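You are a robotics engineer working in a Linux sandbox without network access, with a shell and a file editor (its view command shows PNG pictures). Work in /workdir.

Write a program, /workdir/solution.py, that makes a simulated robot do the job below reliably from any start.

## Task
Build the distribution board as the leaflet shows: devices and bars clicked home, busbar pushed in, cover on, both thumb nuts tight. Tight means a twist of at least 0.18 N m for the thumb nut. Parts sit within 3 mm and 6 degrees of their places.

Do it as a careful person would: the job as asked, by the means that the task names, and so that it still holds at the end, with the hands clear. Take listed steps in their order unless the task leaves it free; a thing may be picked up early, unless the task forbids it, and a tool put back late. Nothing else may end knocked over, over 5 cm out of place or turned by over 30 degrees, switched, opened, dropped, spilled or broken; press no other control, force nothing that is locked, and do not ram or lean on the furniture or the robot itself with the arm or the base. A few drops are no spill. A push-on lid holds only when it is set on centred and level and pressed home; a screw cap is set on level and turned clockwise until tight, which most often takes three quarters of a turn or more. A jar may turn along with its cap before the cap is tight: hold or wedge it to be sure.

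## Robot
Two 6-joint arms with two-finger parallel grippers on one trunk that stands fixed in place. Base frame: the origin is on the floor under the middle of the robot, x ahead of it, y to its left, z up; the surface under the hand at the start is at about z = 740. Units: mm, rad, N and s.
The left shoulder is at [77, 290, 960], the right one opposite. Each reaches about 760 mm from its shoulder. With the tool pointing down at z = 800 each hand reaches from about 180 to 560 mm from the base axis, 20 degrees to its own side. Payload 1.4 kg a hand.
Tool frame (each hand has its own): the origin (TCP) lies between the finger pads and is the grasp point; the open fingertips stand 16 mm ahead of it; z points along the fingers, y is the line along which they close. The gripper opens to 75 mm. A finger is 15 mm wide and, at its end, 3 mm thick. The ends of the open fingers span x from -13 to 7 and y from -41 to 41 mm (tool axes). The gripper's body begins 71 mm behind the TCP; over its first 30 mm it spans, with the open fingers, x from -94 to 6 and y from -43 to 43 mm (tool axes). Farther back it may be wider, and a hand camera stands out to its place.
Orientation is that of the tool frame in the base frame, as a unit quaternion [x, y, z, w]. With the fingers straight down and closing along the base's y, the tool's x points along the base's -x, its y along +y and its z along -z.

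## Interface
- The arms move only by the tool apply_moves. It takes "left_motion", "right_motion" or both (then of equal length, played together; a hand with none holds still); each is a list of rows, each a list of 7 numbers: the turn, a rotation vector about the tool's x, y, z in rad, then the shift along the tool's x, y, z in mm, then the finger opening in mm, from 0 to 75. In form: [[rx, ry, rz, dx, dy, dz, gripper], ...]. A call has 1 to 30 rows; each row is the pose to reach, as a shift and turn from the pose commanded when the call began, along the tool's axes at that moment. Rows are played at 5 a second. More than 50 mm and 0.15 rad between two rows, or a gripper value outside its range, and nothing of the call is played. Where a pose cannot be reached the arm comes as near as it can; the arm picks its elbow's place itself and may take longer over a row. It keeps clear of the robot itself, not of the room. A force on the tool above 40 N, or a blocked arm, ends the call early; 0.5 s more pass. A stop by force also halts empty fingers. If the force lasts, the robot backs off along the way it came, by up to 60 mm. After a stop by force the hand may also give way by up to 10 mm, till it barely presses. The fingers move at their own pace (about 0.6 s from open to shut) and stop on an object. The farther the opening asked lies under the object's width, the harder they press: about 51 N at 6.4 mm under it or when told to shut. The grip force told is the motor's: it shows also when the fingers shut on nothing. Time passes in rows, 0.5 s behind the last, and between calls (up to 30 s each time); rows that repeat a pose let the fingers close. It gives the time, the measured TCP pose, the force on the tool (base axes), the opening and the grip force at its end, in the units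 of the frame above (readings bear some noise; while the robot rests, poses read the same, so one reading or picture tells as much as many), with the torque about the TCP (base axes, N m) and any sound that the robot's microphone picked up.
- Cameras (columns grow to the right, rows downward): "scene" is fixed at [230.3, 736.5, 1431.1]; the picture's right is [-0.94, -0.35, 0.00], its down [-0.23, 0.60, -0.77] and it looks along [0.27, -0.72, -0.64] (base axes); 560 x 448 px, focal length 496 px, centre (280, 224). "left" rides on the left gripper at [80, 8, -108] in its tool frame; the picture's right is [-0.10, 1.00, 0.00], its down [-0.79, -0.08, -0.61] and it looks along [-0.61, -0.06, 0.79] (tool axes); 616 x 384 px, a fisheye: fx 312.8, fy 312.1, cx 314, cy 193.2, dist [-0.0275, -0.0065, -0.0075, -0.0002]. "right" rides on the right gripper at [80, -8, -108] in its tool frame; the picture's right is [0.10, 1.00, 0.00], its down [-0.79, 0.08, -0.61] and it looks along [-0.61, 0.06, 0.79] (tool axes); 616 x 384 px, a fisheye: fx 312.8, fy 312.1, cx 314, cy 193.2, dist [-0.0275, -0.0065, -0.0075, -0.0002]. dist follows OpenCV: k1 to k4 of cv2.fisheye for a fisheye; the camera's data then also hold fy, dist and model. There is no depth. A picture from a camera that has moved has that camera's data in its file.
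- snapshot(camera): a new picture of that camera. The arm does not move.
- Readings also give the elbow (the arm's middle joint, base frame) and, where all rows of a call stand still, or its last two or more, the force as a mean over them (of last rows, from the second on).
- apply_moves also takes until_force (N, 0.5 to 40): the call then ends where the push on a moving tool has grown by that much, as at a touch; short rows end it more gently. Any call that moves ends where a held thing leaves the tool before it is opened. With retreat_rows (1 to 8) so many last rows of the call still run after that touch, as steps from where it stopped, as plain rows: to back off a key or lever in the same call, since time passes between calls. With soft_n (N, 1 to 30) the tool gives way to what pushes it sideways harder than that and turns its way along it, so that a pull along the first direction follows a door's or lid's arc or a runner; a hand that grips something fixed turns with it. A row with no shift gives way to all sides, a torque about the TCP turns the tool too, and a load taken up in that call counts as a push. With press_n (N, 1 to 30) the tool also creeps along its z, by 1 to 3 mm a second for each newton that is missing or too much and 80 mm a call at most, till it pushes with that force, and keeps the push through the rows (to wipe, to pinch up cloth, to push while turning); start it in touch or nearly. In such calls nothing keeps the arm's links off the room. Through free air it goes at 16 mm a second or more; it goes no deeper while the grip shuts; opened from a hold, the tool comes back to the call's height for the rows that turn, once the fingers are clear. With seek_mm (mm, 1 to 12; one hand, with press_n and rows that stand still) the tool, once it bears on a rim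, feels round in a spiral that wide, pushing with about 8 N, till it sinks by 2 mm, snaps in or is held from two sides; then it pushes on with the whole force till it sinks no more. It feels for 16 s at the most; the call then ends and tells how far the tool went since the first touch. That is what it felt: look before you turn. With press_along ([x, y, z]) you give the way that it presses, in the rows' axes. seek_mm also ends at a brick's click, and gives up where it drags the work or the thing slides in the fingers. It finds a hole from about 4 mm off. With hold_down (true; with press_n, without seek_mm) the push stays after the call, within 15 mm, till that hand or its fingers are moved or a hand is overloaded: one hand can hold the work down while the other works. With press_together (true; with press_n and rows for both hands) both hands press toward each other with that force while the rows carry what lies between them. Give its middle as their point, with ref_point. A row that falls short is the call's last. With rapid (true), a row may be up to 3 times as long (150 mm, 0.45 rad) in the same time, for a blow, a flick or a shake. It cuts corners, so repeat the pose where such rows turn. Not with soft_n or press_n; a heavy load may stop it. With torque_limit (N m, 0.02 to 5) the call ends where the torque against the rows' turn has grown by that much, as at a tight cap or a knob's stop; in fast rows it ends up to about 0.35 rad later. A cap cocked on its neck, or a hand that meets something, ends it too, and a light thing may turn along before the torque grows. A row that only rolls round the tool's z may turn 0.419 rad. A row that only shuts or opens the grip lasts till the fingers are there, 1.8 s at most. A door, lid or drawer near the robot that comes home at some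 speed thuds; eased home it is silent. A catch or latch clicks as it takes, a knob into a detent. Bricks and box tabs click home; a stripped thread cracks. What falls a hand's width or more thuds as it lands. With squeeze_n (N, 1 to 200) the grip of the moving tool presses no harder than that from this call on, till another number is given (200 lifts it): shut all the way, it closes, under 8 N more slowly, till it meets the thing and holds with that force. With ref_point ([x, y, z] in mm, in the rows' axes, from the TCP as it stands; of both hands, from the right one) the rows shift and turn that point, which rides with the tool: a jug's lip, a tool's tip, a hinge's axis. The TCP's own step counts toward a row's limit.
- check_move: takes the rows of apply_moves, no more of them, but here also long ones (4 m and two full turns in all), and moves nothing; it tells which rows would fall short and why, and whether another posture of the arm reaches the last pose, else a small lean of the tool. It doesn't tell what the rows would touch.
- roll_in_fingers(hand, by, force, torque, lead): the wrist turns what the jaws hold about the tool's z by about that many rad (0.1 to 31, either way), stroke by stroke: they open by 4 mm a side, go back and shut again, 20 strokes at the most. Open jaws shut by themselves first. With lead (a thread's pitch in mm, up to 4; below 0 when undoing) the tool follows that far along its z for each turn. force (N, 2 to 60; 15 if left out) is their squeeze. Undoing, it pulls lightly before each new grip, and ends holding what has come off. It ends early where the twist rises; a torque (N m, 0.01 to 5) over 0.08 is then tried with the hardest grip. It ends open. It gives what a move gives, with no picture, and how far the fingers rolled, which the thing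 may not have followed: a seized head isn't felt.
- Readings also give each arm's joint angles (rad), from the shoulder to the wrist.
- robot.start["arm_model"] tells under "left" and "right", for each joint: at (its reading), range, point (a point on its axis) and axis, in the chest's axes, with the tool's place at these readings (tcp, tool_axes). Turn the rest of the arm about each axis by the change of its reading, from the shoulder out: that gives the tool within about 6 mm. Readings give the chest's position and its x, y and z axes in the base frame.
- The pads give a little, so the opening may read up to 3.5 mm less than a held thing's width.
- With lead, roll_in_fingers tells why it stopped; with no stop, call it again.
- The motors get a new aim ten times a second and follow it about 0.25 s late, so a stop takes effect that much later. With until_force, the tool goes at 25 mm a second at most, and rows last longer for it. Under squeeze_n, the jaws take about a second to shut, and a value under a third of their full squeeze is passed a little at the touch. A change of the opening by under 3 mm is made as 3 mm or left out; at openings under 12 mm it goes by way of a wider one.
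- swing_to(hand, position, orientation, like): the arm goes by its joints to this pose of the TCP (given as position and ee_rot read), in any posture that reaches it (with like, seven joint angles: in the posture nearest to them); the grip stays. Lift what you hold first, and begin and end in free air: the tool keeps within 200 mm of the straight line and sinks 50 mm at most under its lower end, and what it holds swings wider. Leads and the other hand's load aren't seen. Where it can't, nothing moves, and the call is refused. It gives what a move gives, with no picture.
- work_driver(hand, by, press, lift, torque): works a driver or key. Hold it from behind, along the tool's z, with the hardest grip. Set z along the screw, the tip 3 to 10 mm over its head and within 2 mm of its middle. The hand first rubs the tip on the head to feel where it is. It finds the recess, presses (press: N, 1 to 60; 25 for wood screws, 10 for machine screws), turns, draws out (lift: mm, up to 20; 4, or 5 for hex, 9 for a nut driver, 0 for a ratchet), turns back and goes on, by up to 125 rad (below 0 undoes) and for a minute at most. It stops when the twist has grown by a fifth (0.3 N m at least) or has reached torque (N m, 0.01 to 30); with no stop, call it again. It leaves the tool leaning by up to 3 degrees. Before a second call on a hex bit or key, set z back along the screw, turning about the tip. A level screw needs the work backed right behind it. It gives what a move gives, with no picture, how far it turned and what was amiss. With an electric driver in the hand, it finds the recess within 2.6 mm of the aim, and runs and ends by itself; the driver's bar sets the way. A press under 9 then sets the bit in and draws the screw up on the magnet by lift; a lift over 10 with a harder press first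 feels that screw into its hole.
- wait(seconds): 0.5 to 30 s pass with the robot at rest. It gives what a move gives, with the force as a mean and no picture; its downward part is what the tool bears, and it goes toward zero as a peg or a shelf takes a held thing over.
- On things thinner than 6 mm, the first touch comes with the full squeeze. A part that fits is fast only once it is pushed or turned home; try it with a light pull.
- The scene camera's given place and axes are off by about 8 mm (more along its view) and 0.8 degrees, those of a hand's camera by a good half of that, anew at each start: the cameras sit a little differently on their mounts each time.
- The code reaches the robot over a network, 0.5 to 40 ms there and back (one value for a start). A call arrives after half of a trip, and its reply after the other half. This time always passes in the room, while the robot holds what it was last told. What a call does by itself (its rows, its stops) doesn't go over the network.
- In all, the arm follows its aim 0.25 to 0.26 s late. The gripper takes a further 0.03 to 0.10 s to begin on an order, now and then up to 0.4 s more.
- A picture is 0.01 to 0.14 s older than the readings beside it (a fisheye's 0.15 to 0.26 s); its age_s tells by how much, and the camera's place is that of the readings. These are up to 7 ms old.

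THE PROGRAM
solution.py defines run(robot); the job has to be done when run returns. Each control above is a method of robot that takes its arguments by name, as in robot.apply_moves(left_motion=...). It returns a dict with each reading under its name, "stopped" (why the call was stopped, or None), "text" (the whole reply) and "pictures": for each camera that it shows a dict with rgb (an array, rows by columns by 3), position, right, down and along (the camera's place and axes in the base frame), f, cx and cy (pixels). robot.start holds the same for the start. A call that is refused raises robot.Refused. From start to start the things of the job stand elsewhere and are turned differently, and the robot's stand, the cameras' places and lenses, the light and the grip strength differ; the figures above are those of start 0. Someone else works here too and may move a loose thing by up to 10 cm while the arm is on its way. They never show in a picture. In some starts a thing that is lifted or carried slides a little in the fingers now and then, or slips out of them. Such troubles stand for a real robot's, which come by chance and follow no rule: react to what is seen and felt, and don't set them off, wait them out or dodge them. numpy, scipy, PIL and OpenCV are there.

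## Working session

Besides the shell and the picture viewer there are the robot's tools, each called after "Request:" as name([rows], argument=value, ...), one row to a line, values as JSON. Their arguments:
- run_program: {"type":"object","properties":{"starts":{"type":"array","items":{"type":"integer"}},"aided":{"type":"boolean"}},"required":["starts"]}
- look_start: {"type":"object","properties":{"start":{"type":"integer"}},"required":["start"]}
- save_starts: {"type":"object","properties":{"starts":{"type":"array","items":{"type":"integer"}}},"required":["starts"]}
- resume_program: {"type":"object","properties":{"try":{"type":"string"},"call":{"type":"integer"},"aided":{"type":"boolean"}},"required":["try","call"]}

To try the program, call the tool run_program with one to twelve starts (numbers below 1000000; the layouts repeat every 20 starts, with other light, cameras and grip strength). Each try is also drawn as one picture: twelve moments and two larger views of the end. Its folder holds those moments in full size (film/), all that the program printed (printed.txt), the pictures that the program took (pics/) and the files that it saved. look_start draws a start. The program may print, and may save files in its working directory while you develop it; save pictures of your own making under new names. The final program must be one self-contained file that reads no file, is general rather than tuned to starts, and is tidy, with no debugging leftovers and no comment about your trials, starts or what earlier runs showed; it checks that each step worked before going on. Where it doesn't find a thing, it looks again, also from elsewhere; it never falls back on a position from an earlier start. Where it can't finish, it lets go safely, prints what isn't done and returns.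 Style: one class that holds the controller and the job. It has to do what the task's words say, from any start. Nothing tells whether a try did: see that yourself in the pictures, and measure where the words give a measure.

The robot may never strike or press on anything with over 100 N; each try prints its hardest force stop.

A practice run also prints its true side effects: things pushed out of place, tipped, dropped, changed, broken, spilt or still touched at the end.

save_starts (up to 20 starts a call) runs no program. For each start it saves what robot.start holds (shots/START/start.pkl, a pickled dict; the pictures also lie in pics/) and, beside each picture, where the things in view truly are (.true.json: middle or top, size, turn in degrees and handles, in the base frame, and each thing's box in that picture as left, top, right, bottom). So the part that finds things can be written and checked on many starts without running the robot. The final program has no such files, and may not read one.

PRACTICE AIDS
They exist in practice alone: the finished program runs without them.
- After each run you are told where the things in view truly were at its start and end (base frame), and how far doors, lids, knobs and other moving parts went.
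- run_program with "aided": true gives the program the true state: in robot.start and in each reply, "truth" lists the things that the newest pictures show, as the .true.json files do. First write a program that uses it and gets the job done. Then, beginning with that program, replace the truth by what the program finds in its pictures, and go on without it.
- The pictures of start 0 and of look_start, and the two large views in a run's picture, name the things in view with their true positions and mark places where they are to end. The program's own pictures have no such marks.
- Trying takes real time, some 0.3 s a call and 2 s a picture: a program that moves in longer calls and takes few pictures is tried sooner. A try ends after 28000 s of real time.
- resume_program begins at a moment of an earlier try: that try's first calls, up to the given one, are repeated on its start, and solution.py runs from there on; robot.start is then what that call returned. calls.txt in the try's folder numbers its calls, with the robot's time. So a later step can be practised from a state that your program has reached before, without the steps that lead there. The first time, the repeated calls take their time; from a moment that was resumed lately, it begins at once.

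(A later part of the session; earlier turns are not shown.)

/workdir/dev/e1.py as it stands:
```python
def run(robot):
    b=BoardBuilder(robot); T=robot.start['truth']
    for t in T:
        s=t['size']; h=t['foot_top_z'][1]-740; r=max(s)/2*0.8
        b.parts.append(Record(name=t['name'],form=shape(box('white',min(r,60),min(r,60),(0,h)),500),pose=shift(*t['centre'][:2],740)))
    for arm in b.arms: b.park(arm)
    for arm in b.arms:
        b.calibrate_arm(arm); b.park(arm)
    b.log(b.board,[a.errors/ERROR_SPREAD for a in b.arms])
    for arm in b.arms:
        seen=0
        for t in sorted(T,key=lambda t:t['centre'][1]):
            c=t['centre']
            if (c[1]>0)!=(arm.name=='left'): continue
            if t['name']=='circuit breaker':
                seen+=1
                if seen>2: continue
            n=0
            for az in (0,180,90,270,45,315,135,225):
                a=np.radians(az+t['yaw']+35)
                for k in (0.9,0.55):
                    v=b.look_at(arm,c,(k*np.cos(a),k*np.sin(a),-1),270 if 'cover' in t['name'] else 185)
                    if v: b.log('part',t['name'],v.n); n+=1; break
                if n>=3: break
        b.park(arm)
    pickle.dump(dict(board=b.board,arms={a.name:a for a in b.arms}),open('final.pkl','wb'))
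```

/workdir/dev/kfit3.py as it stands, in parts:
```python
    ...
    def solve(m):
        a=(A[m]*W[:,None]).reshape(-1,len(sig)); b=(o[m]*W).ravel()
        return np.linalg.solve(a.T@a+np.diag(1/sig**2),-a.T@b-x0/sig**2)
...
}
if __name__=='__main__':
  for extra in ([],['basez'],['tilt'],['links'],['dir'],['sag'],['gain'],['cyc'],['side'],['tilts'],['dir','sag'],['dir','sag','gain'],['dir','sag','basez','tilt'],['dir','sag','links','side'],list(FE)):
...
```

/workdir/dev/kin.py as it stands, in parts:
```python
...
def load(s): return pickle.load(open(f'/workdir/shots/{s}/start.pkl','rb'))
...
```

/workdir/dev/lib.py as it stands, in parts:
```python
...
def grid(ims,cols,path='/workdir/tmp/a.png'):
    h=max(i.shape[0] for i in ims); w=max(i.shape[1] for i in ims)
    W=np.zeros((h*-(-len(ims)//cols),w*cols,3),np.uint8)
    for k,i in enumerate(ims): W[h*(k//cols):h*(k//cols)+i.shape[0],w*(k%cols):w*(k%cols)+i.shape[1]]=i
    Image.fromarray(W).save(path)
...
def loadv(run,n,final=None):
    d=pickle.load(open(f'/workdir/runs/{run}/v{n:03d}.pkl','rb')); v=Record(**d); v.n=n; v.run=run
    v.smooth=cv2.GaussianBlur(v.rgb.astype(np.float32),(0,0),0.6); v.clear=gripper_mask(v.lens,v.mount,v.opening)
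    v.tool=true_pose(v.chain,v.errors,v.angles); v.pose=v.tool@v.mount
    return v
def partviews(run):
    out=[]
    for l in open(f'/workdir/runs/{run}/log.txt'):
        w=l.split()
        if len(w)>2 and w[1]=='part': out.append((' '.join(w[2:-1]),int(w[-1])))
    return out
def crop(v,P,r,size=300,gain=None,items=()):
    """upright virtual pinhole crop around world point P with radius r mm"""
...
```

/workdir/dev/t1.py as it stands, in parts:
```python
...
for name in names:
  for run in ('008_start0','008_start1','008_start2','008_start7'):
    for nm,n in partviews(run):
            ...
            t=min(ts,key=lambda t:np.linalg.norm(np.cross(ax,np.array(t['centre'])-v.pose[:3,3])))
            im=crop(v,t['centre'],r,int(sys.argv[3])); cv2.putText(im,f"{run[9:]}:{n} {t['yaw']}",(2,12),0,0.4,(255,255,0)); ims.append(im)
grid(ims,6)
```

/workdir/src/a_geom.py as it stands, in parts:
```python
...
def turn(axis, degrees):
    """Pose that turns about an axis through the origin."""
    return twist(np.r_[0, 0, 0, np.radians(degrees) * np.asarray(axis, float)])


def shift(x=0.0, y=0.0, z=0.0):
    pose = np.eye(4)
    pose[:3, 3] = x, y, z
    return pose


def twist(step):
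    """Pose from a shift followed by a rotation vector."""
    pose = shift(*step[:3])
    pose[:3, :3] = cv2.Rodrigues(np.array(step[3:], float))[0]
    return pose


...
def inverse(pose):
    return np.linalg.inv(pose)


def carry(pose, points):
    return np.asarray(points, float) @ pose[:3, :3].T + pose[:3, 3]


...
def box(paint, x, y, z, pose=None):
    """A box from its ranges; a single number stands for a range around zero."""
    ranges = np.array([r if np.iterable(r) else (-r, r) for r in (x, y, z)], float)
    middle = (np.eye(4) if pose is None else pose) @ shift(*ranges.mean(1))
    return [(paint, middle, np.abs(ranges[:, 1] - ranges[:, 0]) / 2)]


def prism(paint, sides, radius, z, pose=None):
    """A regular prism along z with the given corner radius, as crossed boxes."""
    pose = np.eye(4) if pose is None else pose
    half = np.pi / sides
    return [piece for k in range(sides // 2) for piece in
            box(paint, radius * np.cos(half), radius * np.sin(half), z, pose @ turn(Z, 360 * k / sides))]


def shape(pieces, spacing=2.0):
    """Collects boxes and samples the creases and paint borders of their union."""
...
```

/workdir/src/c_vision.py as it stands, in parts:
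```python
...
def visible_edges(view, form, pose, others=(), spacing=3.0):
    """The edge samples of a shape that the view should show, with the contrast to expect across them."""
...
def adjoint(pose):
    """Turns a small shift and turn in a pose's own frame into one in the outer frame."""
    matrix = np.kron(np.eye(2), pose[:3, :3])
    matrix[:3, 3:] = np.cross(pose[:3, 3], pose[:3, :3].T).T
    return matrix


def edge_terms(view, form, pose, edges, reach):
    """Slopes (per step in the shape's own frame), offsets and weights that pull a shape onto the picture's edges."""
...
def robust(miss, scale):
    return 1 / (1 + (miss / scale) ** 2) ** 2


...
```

View /workdir/tmp/b.png

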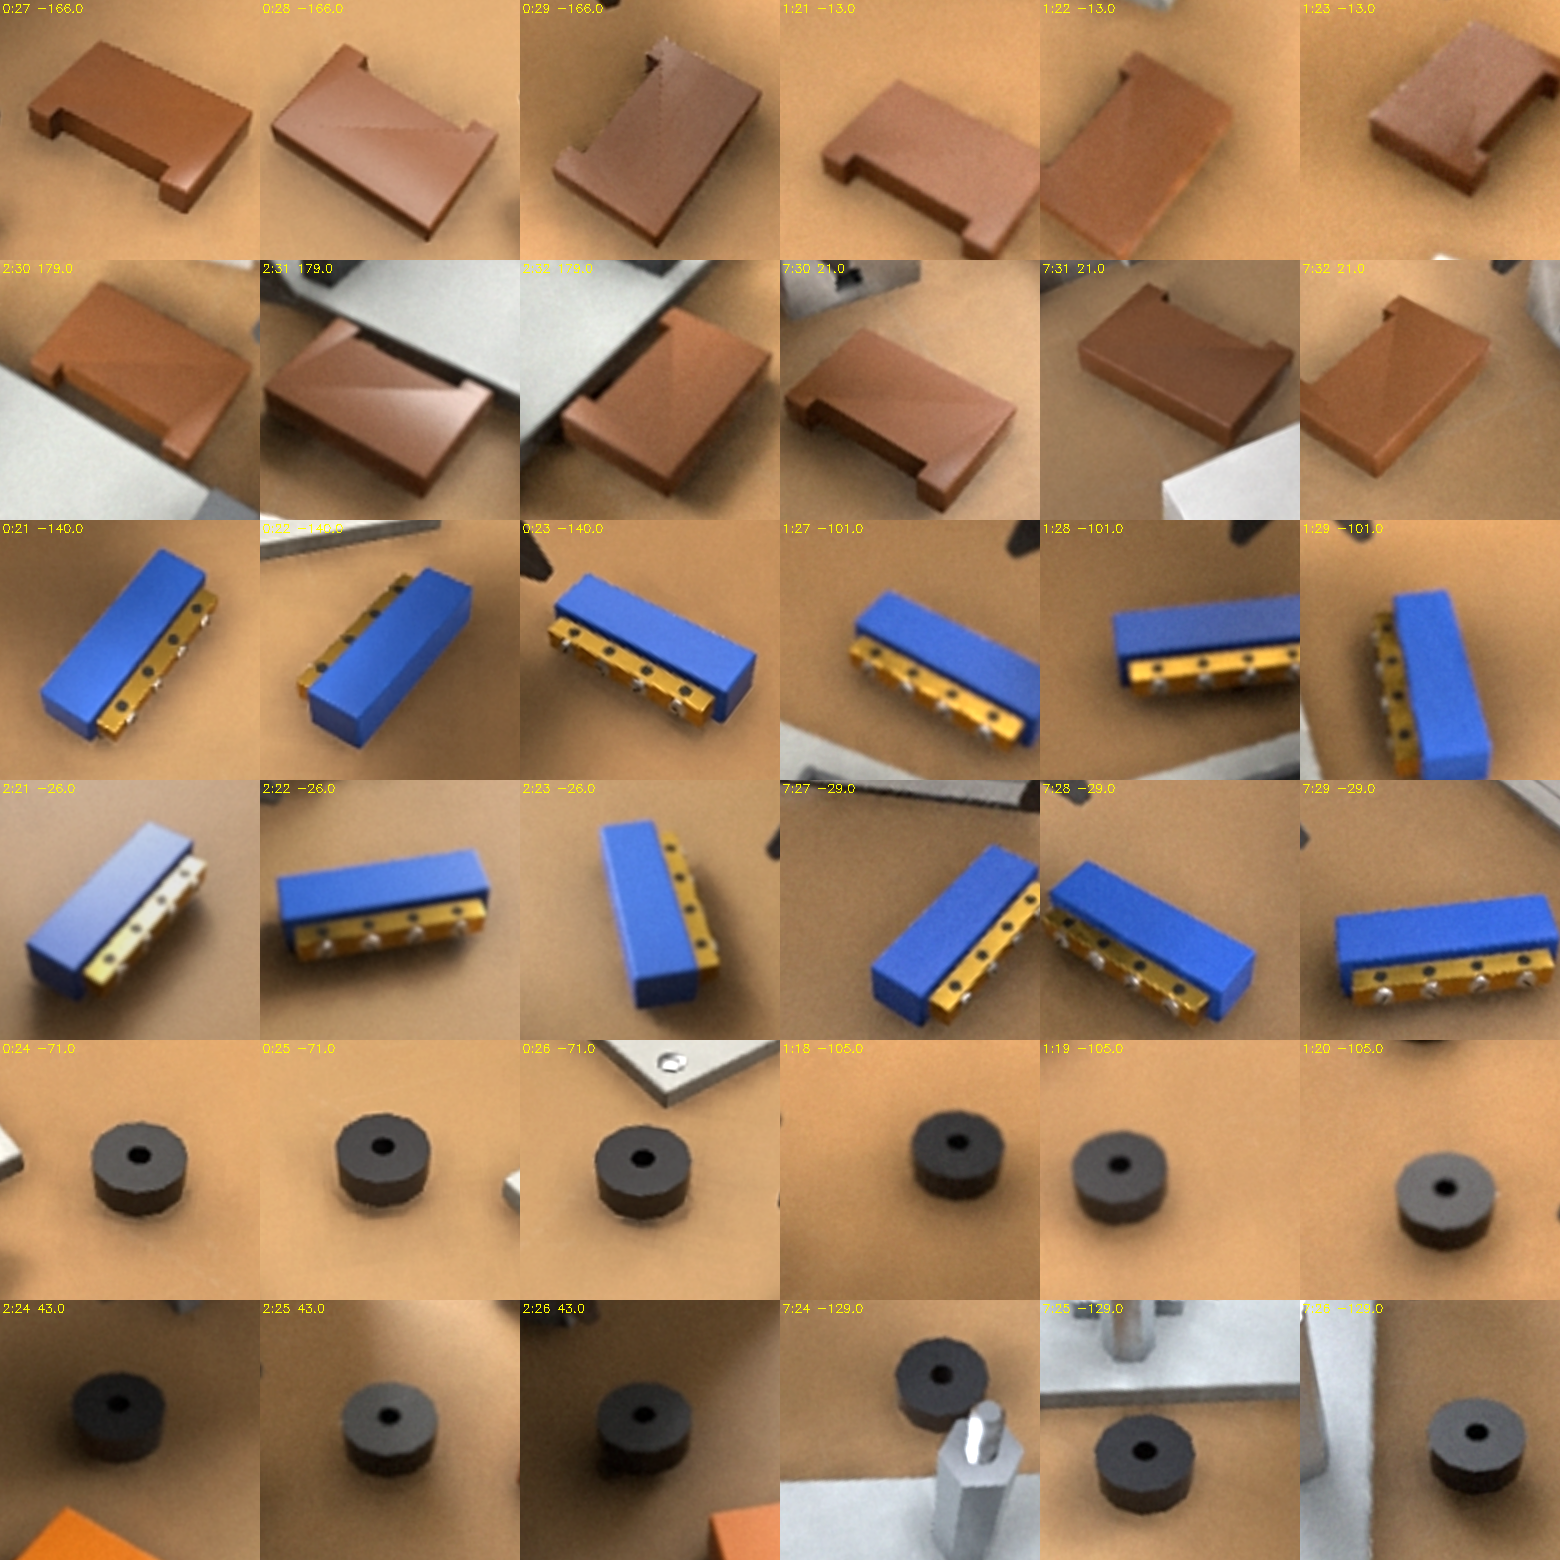

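View /workdir/tmp/a.png

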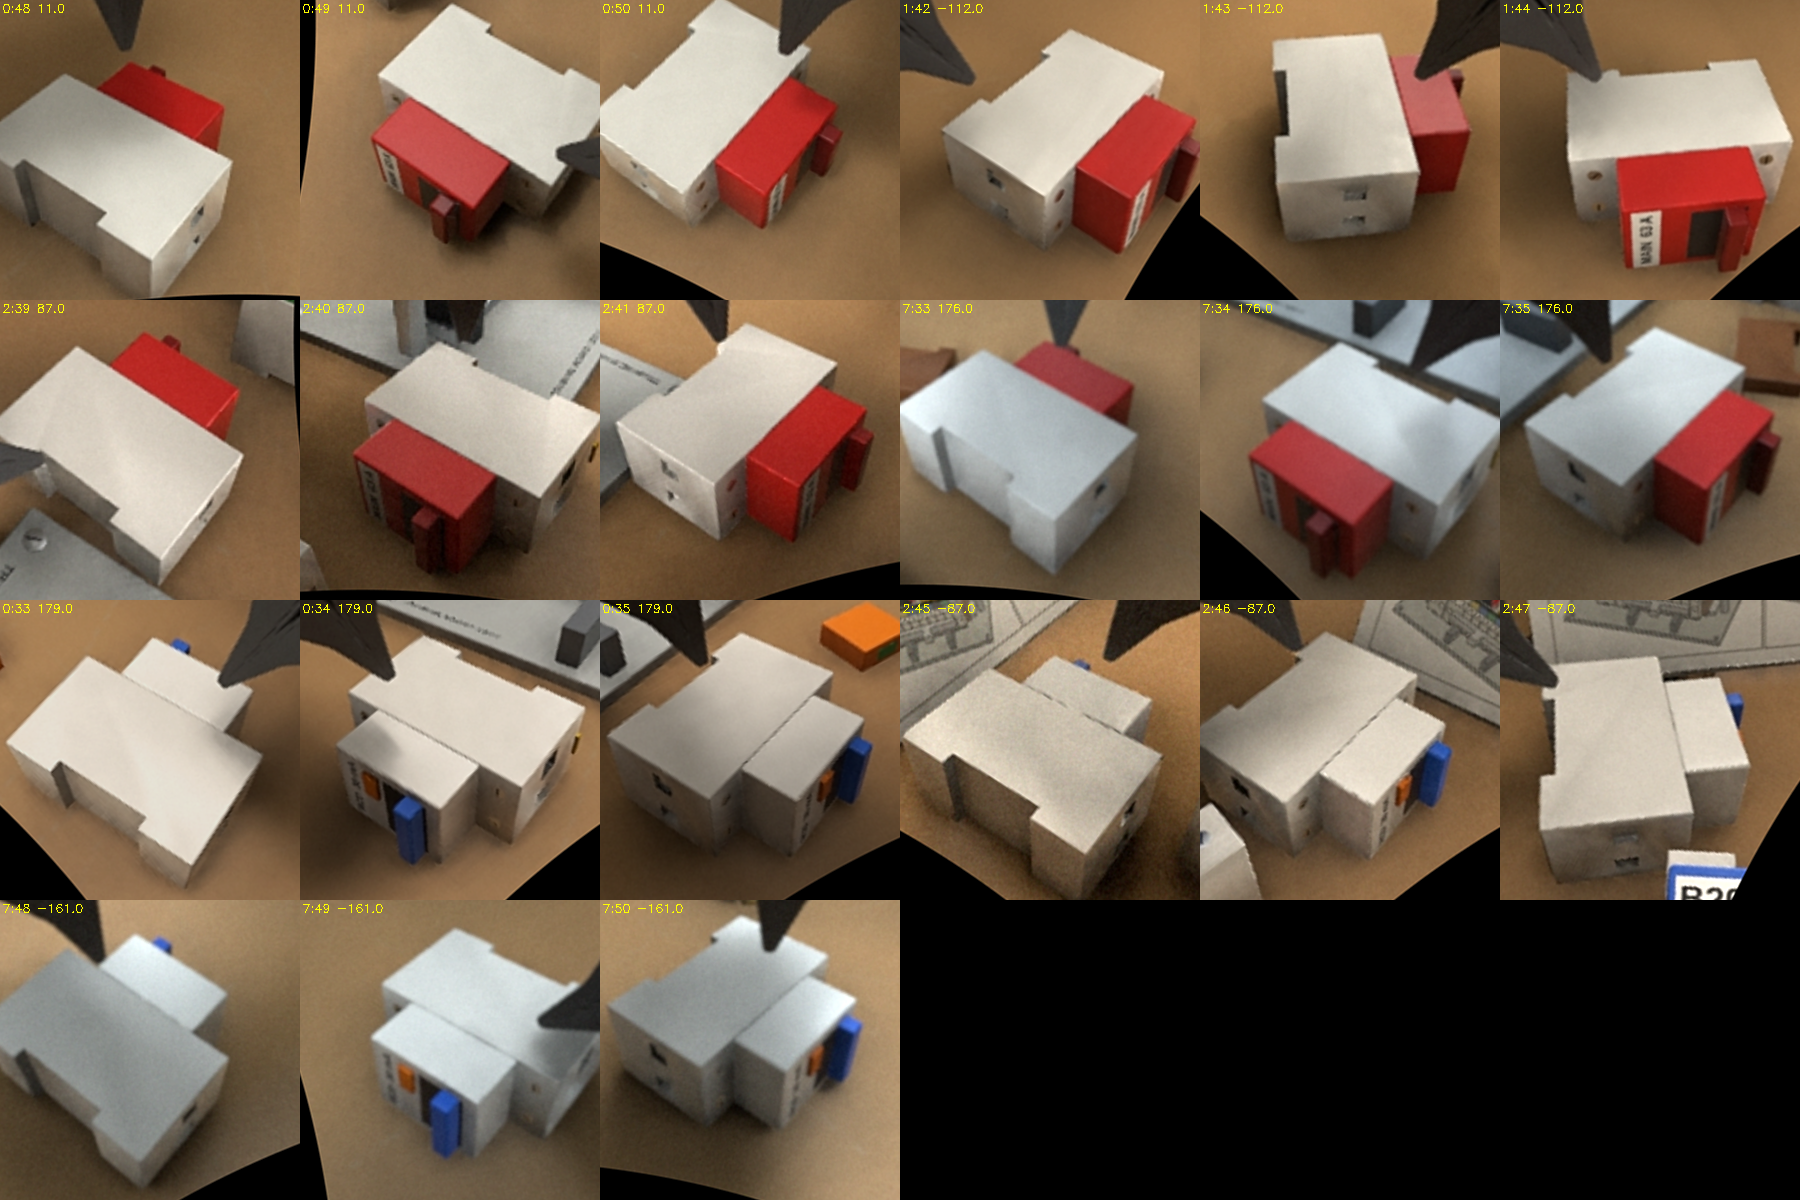

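```bash
cd /workdir/dev && cat > t2.py <<'E'
from lib import *
ims=[]
for name,r,runs in (('busbar',72,'017'),('cover',165,'07'),('circuit',55,'0')):
  for run in runs:
    run='008_start'+run
    for nm,n in partviews(run):
        if name in nm:
            v=loadv(run,n); ts=[t for t in v.truth if t['name']==nm]
            ax=v.pose[:3,:3]@[0,-0.33,0.94]
            t=min(ts,key=lambda t:np.linalg.norm(np.cross(ax,np.array(t['centre'])-v.pose[:3,3])))
            im=crop(v,t['centre'],r,420)[30:-30]; cv2.putText(im,f"{run[9:]}:{n} {t['yaw']}",(2,12),0,0.4,(255,255,0)); ims.append(im)
grid(ims[1:7]+ims[9:19],4)
E
python t2.py
```

```text
(no output)
```

View /workdir/tmp/a.png

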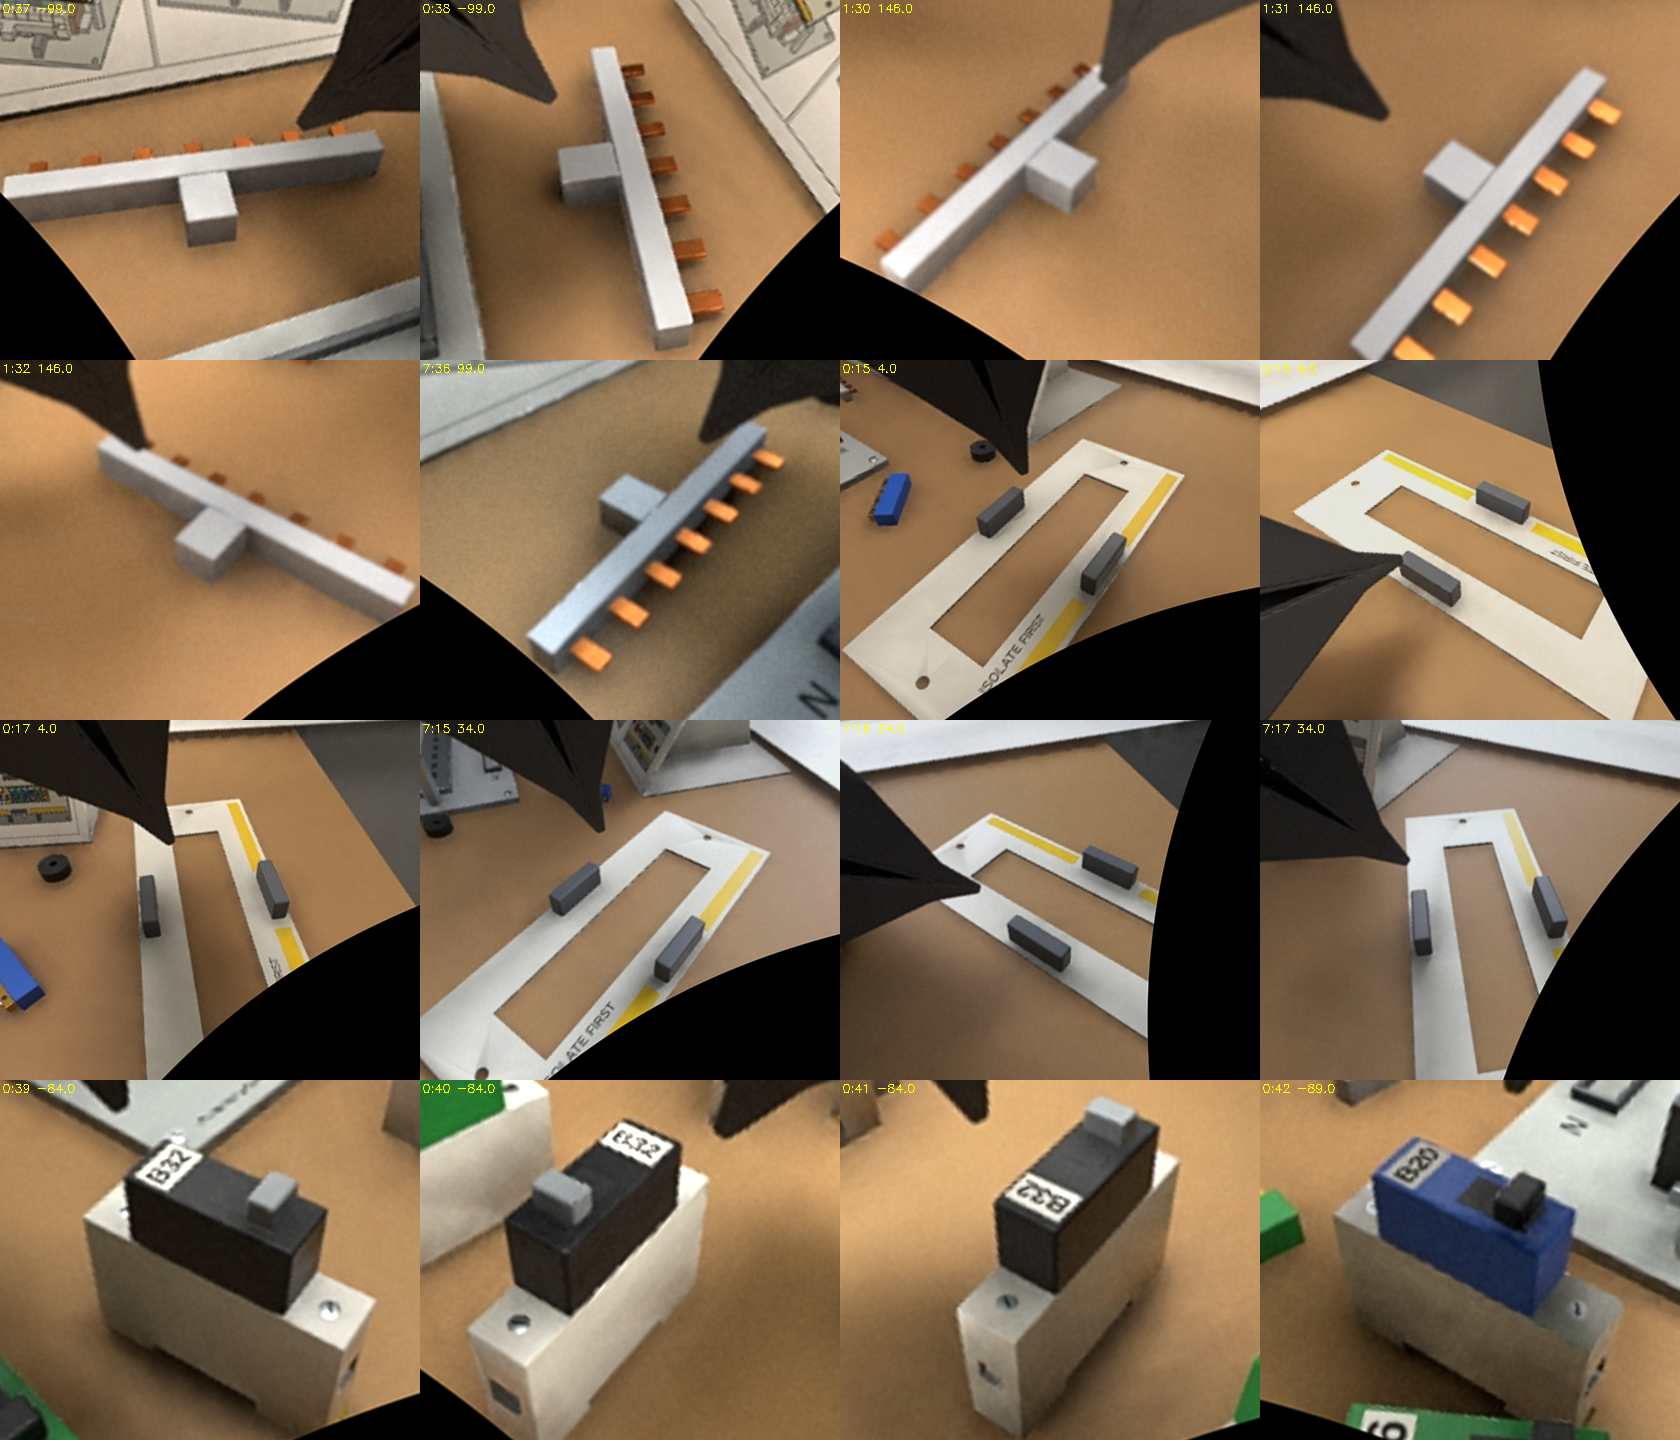

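```bash
cd /workdir/dev && cat > parts0.py <<'E'
from lib import *
def body(w,paint='white',L=37.5,h=46,n=18,d=6): return box(paint,w,L,(d,h))+box(paint,w,(-L,-n),(0,d))+box(paint,w,(n,L),(0,d))
def device(w,nose,lever,lw):
    return body(w)+box(nose,w-.3,22.5,(46,68))+box('black',lw+.5,(-15,3),(67.9,68.1))+box(lever,lw,(-15,-7),(68,75))+box('yellow',4,(-38.2,-37.5),(0.5,4))+box('white',w-2,(12,21),(67.9,68.1))
M={'main switch':device(17.8,'red','red',13),
 'earth leakage breaker':device(17.8,'white','blue',13)+box('orange',(2,11),(5,10),(68,70)),
 'circuit breaker':device(8.8,'blue','black',4.5),
 'arrester socket':body(8.8)+box('grey',8.8,(-21,-17.5),(46,62))+box('grey',8.8,(17.5,21),(46,62))+box('grey',(7,8.8),17.5,(46,54))+box('grey',(-8.8,-7),17.5,(46,54))+box('yellow',4,(-38.2,-37.5),(0.5,4)),
 'end stop':body(5,'brown',26,34),
 'arrester cartridge':box('orange',6.5,17,(0,32))+box('green',3.5,7,(31.9,32.1)),
 'neutral bar':box('blue',28,7,(0,14))+box('brass',25,3.5,(14,21)),
 'comb busbar':box('grey',63,4.5,(0,14))+box('grey',8,(-22.5,-4.5),(0,14))+[p for k in range(-3,4) for p in box('copper',(18*k-3,18*k+3),(4.5,17.5),(6,8))],
 'board cover':box('white',147,(-58,-24),(0,3))+box('white',147,(24,58),(0,3))+box('white',(-147,-107),24,(0,3))+box('white',(107,147),24,(0,3))+box('slate',22,(-52,-42),(3,23))+box('slate',22,(42,52),(3,23))+box('yellow',(-143,-28),(-55,-45),(2.9,3.1))+box('yellow',(28,143),(-55,-45),(2.9,3.1)),
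 'thumb nut':prism('black',12,13,(0,13)),
}
def planar_fit(v,F,W,reaches=(16,12,8,5,3,2,2),others=()):
    Ci=inverse(v.pose)
    for r in reaches:
        P=Ci@W; e=visible_edges(v,F,P,others); J,o,w=edge_terms(v,F,P,e,r)
        if len(o)<8: return W,0
        c=carry(W,(F.low+F.high)/2); A=adjoint(inverse(W)@shift(*c)); J=J@A; x=np.zeros(6)
        for k in range(5):
            Wt=w*robust(J@x-o,max(r/2,0.8)*(1.5 if k<2 else 1)); x=np.linalg.solve((J.T*Wt)@J+np.diag([1e-2,1e-2,1e4 if r>3 else 3,1e7,1e7,50]),(J.T*Wt)@o)
        W=W@twist(A@x)
    return W,Wt.sum()/e.trust.sum()
def recolour(pieces,a,b): return [(b if p[0]==a else p[0],p[1],p[2]) for p in pieces]
if __name__=='__main__':
  O={}
  for run in ('008_start0','008_start1','008_start2','008_start7'):
    for nm,n in partviews(run):
        v=loadv(run,n); ts=[t for t in v.truth if t['name']==nm]; ax=v.pose[:3,:3]@[0,-0.33,0.94]
        t=min(ts,key=lambda t:np.linalg.norm(np.cross(ax,np.array(t['centre'])-v.pose[:3,3])))
        key='neutral bar' if nm=='earth bar' else nm
        best=(0,)
        for col in (['green'] if nm=='earth bar' else ['blue','green','black','yellow'] if nm=='circuit breaker' else ['blue']):
          F=shape(recolour(M[key],'blue',col) if nm!='earth leakage breaker' else M[key]); mid=(F.low+F.high)/2
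          for off in (0,90,180,270):
            if not t['tilt'] and off: continue
            R=turn(Z,t['yaw']+off)@(np.eye(4) if not t['tilt'] else turn(X,90) if 'bar' in nm else turn(Y,-90))
            for d in ((0,0),(8,8),(-8,8),(8,-8),(-8,-8)):
                W=shift(*t['centre'])@R@shift(*-mid); W[2,3]+=740-carry(W,F.corners)[...,2].min(); W[:2,3]+=d
                W,s=planar_fit(v,F,W)
                if s>best[0]: best=(s,W,off,col)
                if s>0.6: break
        if best[0]==0: continue
        print(run[9:],n,nm,'%.2f'%best[0],best[2:],carry(best[1],mid)-t['centre'],flush=True)
        O.setdefault(key,[]).append((run,n,*best))
  pickle.dump(O,open('../tmp/partobs.pkl','wb'))
E
time python parts0.py > ../tmp/p0.txt; sort -k3,4 -s ../tmp/p0.txt | awk 'NR%3==0' | cut -c1-90
```

```text
0 32 arrester cartridge 0.83 (0, 'blue') [-1.99  0.9  -2.33]
1 26 arrester cartridge 0.84 (0, 'blue') [-9.71 -8.43 -2.57]
2 20 arrester cartridge 0.77 (0, 'blue') [-1.23 -2.39 -0.69]
7 20 arrester cartridge 0.82 (180, 'blue') [-16.08 -11.86  -0.66]
0 20 arrester socket 0.63 (0, 'blue') [-3.56  2.01  2.91]
1 35 arrester socket 0.60 (0, 'blue') [-2.01 -2.03  1.84]
2 35 arrester socket 0.49 (0, 'blue') [-5.1  -2.04  0.21]
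7 23 arrester socket 0.17 (90, 'blue') [0.11 8.32 0.2 ]
0 17 board cover 0.60 (0, 'blue') [-1.71 -1.65  3.6 ]
1 17 board cover 0.54 (0, 'blue') [-12.65 -16.29   2.79]
2 17 board cover 0.56 (0, 'blue') [-2.2  -4.56  3.05]
7 17 board cover 0.61 (0, 'blue') [-10.92 -18.45   2.59]
0 41 circuit breaker 0.48 (0, 'black') [-7.53  3.57  1.23]
0 44 circuit breaker 0.49 (0, 'blue') [-4.74  2.72 -1.39]
1 41 circuit breaker 0.48 (0, 'black') [-1.13 -7.58  1.29]
2 44 circuit breaker 0.57 (0, 'black') [-4.64  2.9   0.04]
2 50 circuit breaker 0.51 (0, 'black') [-6.07  2.63  0.04]
7 44 circuit breaker 0.49 (0, 'blue') [-0.87 -7.64 -0.01]
7 47 circuit breaker 0.40 (0, 'black') [ 1.03 -5.85 -0.35]
0 38 comb busbar 0.48 (0, 'blue') [-0.76  3.48  1.48]
1 32 comb busbar 0.52 (0, 'blue') [-7.42 -7.32  0.16]
2 29 comb busbar 0.55 (0, 'blue') [-2.95  1.62  1.28]
7 38 comb busbar 0.44 (0, 'blue') [ -3.66 -12.54   0.7 ]
0 47 earth bar 0.55 (0, 'green') [-2.62  3.1  -0.72]
1 38 earth bar 0.41 (0, 'green') [-2.47 -6.26  0.32]
2 38 earth bar 0.60 (0, 'green') [-9.96 -0.03  2.64]
7 41 earth bar 0.40 (0, 'green') [-4.01 -6.67  0.12]
0 35 earth leakage breaker 0.52 (180, 'blue') [-3.83 -0.56  1.4 ]
2 47 earth leakage breaker 0.55 (180, 'blue') [-4.01  0.88  0.72]
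7 50 earth leakage breaker 0.49 (180, 'blue') [ 6.73 -6.42  2.62]
0 29 end stop 0.55 (180, 'blue') [-2.49 -1.17 -1.  ]
1 23 end stop 0.40 (180, 'blue') [ -7.22 -15.08   0.17]
2 32 end stop 0.40 (0, 'blue') [-2.51 -2.82 -1.04]
7 32 end stop 0.50 (180, 'blue') [-10.64  -6.83  -0.84]
0 50 main switch 0.57 (180, 'blue') [-10.2    2.34   1.81]
1 44 main switch 0.47 (180, 'blue') [  3.26 -13.8    1.76]
2 41 main switch 0.52 (180, 'blue') [-6.91  2.28  1.24]
7 35 main switch 0.54 (180, 'blue') [-5.43 -7.16  0.61]
0 23 neutral bar 0.49 (0, 'blue') [-1.12  2.31  0.11]
1 29 neutral bar 0.46 (0, 'blue') [-6.63 -9.79 -0.82]
2 23 neutral bar 0.61 (180, 'blue') [1.99 3.68 0.81]
7 29 neutral bar 0.55 (0, 'blue') [ -6.46 -15.35   0.69]
0 26 thumb nut 0.66 (0, 'blue') [-2.97 -0.83  0.66]
1 20 thumb nut 0.56 (0, 'blue') [-10.11  -7.91   0.07]
2 26 thumb nut 0.60 (0, 'blue') [-1.75  0.73  0.56]
7 26 thumb nut 0.54 (0, 'blue') [ -7.71 -11.83   0.26]
real	0m53.651s
user	0m53.447s
sys	0m0.158s
```

```bash
cd /workdir/dev && cat > parts1.py <<'E'
from parts0 import *
O=pickle.load(open('../tmp/partobs.pkl','rb'))
def refine2(pieces,obs,iters=5):
    pieces=[[p[0],p[1].copy(),p[2].copy()] for p in pieces]; nb=len(pieces)*6; n=nb+6*len(obs)
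    for it in range(iters):
        Js=[];os_=[];ws=[]; pr=np.zeros((n,n)); b=np.zeros(n); pr[:nb,:nb]=np.eye(nb)*.5; Fs={}
        for k,(v,W,col) in enumerate(obs):
            if col not in Fs: Fs[col]=shape(recolour(pieces,'blue',col))
            F=Fs[col]; P=inverse(v.pose)@W
            e=visible_edges(v,F,P); J,o,w=edge_terms(v,F,P,e,4 if it<2 else 2)
            Ad=adjoint(inverse(W)@shift(*carry(W,(F.low+F.high)/2))); sl=slice(nb+6*k,nb+6*k+6)
            pr[sl,sl]=np.diag([1e-2,1e-2,2,1e5,1e5,50]); b[nb+6*k+2]=-2*(carry(W,F.corners)[...,2].min()-740); obs[k][0].Ad=Ad
            if not len(o): continue
            A=np.zeros((len(o),n)); A[:,sl]=J@Ad; s=F.source[e.index]
            for c in (1,2):
                ax=F.axes[s[:,0],:,s[:,c]//2]; A[np.arange(len(o)),s[:,0]*6+s[:,c]]=(J[:,:3]*ax).sum(1)
            Js.append(A);os_.append(o);ws.append(w)
        A=np.vstack(Js);o=np.concatenate(os_);w=np.concatenate(ws); x=np.zeros(n)
        for k in range(6):
            Wt=w*robust(A@x-o,2.0 if k<3 else 1.0); H=(A.T*Wt)@A; x=np.linalg.solve(H+pr,(A.T*Wt)@o+b)
        for k in range(len(obs)): obs[k][1]=obs[k][1]@twist(obs[k][0].Ad@x[nb+6*k:nb+6*k+6])
        for i,p in enumerate(pieces):
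            d=x[i*6:i*6+6].reshape(3,2); p[1]=p[1]@shift(*d.mean(1)); p[2]=np.maximum(p[2]+(d[:,1]-d[:,0])/2,0.05)
    print('rms',np.sqrt((Wt*(A@x-o)**2).sum()/Wt.sum()),'inl',Wt.sum()/len(Wt),len(obs),'dz',np.mean([carry(W,F.corners)[...,2].min()-740 for v,W,c in obs]))
    info=np.diag(H)[:nb].reshape(-1,6)
    for i,p in enumerate(pieces):
        c=p[1][:3,:3].T@p[1][:3,3]; r=np.c_[c-p[2],c+p[2]].ravel()
        if info[i].max()>8: print('  ',p[0],' '.join(f"{a:6.1f}" if i>8 else '     ?' for a,i in zip(r,info[i])))
    return pieces
ims=[]
for key in M:
    obs=[[loadv(r,n),W,col] for r,n,s,W,off,col in O[key] if s>0.38]
    print(key); p=refine2(M[key],obs)
    for v,W,col in obs[:2]:
        F=shape(p); ims.append(crop(v,carry(W,(F.low+F.high)/2),np.linalg.norm(F.high-F.low)/2,340,items=[(F,inverse(v.pose)@W)]))
grid(ims,5)
E
time python parts1.py
```

```text
main switch
rms 0.248053799538728 inl 0.6526769683342185 12 dz -0.0558133887771343
   white  -17.8   17.4  -37.6   38.9    4.7   46.2
   white      ?   17.4  -37.4  -17.3    0.0      ?
   white  -17.9   17.2   18.4   38.8   -0.2      ?
   red  -17.9   17.1  -21.6   23.1   46.5   68.1
   black      ?      ?      ?    1.6      ?   68.6
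   red  -14.6   14.0  -15.0   -8.7   68.7   75.1
   yellow      ?      ?  -39.2  -37.6      ?      ?
   white      ?      ?   11.2   20.4      ?   68.8
earth leakage breaker
rms 0.26185972014558606 inl 0.6055989512231262 8 dz -0.015488640422702815
   white  -17.9   17.7  -37.5   39.2    4.6   46.0
   white      ?   17.6  -37.4  -17.4   -0.2      ?
   white      ?   17.6   18.7   39.0   -0.2      ?
   white  -17.9   17.3  -21.8   23.2   46.8   68.2
   black      ?      ?      ?    1.7      ?   68.7
   blue      ?   14.3  -15.0   -8.5      ?   75.0
   yellow      ?      ?  -39.1      ?      ?      ?
   orange      ?   14.0    3.5    9.6   68.4   70.4
circuit breaker
rms 0.2953482488150059 inl 0.5865740604193928 21 dz -0.014048883555671767
   white   -8.6    8.7  -37.5   38.5    4.6   46.1
   white   -9.0    8.9  -36.9  -17.5    1.3      ?
   white   -8.4    8.5   19.4   38.4    0.3      ?
   blue   -8.4    8.3  -21.6   22.7   46.4   68.0
   black   -4.8    4.7      ?    1.5      ?   68.4
   black   -5.4    5.4  -15.1   -8.9      ?   74.9
   yellow   -5.0    5.1  -39.4  -37.2    0.1    2.6
   white   -7.6    7.6   11.0   20.3      ?   68.5
arrester socket
rms 0.23122099030548598 inl 0.6608186660239215 4 dz -0.002649435139915113
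   white   -8.5    8.9  -37.8   38.1    5.2   46.2
   white   -8.4    8.9  -37.7  -17.7    0.4      ?
   white   -8.1    9.0   18.0   37.9    0.3      ?
   grey      ?    8.9  -21.8  -17.6      ?   62.1
   grey      ?    8.9   18.0   22.3      ?   62.0
   grey      ?    8.8      ?      ?   46.1   54.5
   yellow      ?      ?  -39.1  -38.0      ?      ?
end stop
rms 0.2699708003358413 inl 0.5162794609708298 11 dz -0.0036006554375634632
   brown   -4.7    5.1  -25.8   25.9    5.2   34.2
   brown   -4.5    4.9  -26.0  -17.9    0.7      ?
   brown   -4.5    4.9   17.9   25.9    0.6      ?
arrester cartridge
rms 0.23386905304024497 inl 0.6904694799799833 12 dz -0.0063259518154268335
   orange   -6.6    6.0  -17.0   16.9    0.0   31.8
   green      ?      ?      ?      ?      ?   32.4
neutral bar
rms 0.2940261784028817 inl 0.6111024228126303 24 dz -0.0028118031258183387
   blue  -27.9   28.0   -5.5    8.0   -1.1   14.5
   brass  -25.1   25.1   -2.0    4.7   14.7   20.8
comb busbar
rms 0.2780185647759044 inl 0.672542377672887 12 dz -0.021474949069935672
   grey  -63.4   63.6   -4.5    5.5    0.6   14.0
   grey   -8.0    8.0  -23.6   -5.1    0.5   13.9
   copper  -57.6  -51.7      ?   16.4    6.1    8.0
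   copper  -39.2  -33.6    6.0   16.3    6.0    8.3
   copper  -21.1  -15.3    5.8   16.4    6.0    8.1
   copper   -3.0    2.9    5.9   16.4    6.0    8.1
   copper   15.3   21.0    5.8   16.4    6.2    8.2
   copper   33.5   39.3    5.9   16.4    6.3    8.2
   copper   51.4   57.9      ?   16.7    7.0    7.7
board cover
rms 0.1972805913900413 inl 0.8182534330077094 12 dz -0.021295553261306093
   white -148.9  149.0  -59.3  -24.3    2.9      ?
   white -148.6  149.4   23.4   58.2    2.7      ?
   white -148.7 -106.2      ?      ?    2.6      ?
   white      ?  148.9      ?      ?      ?    3.1
   slate  -23.3   23.5  -54.7  -43.5    3.9   22.3
   slate  -23.1   23.6   42.6   53.8    3.7   22.1
thumb nut
rms 0.29413796050274704 inl 0.6526046834389692 12 dz -0.001136678863237724
   black  -12.6   13.0   -3.5      ?    1.5   11.4
   black  -12.5   13.2      ?      ?    1.7   11.4
   black  -12.5   13.1      ?      ?    1.7   11.5
   black  -12.7   12.8      ?      ?      ?   11.6
   black  -12.7   12.7      ?      ?    1.2   11.5
   black  -12.8   12.6      ?    3.3    1.2   11.5
real	0m5.543s
user	0m9.072s
sys	0m0.127s
```

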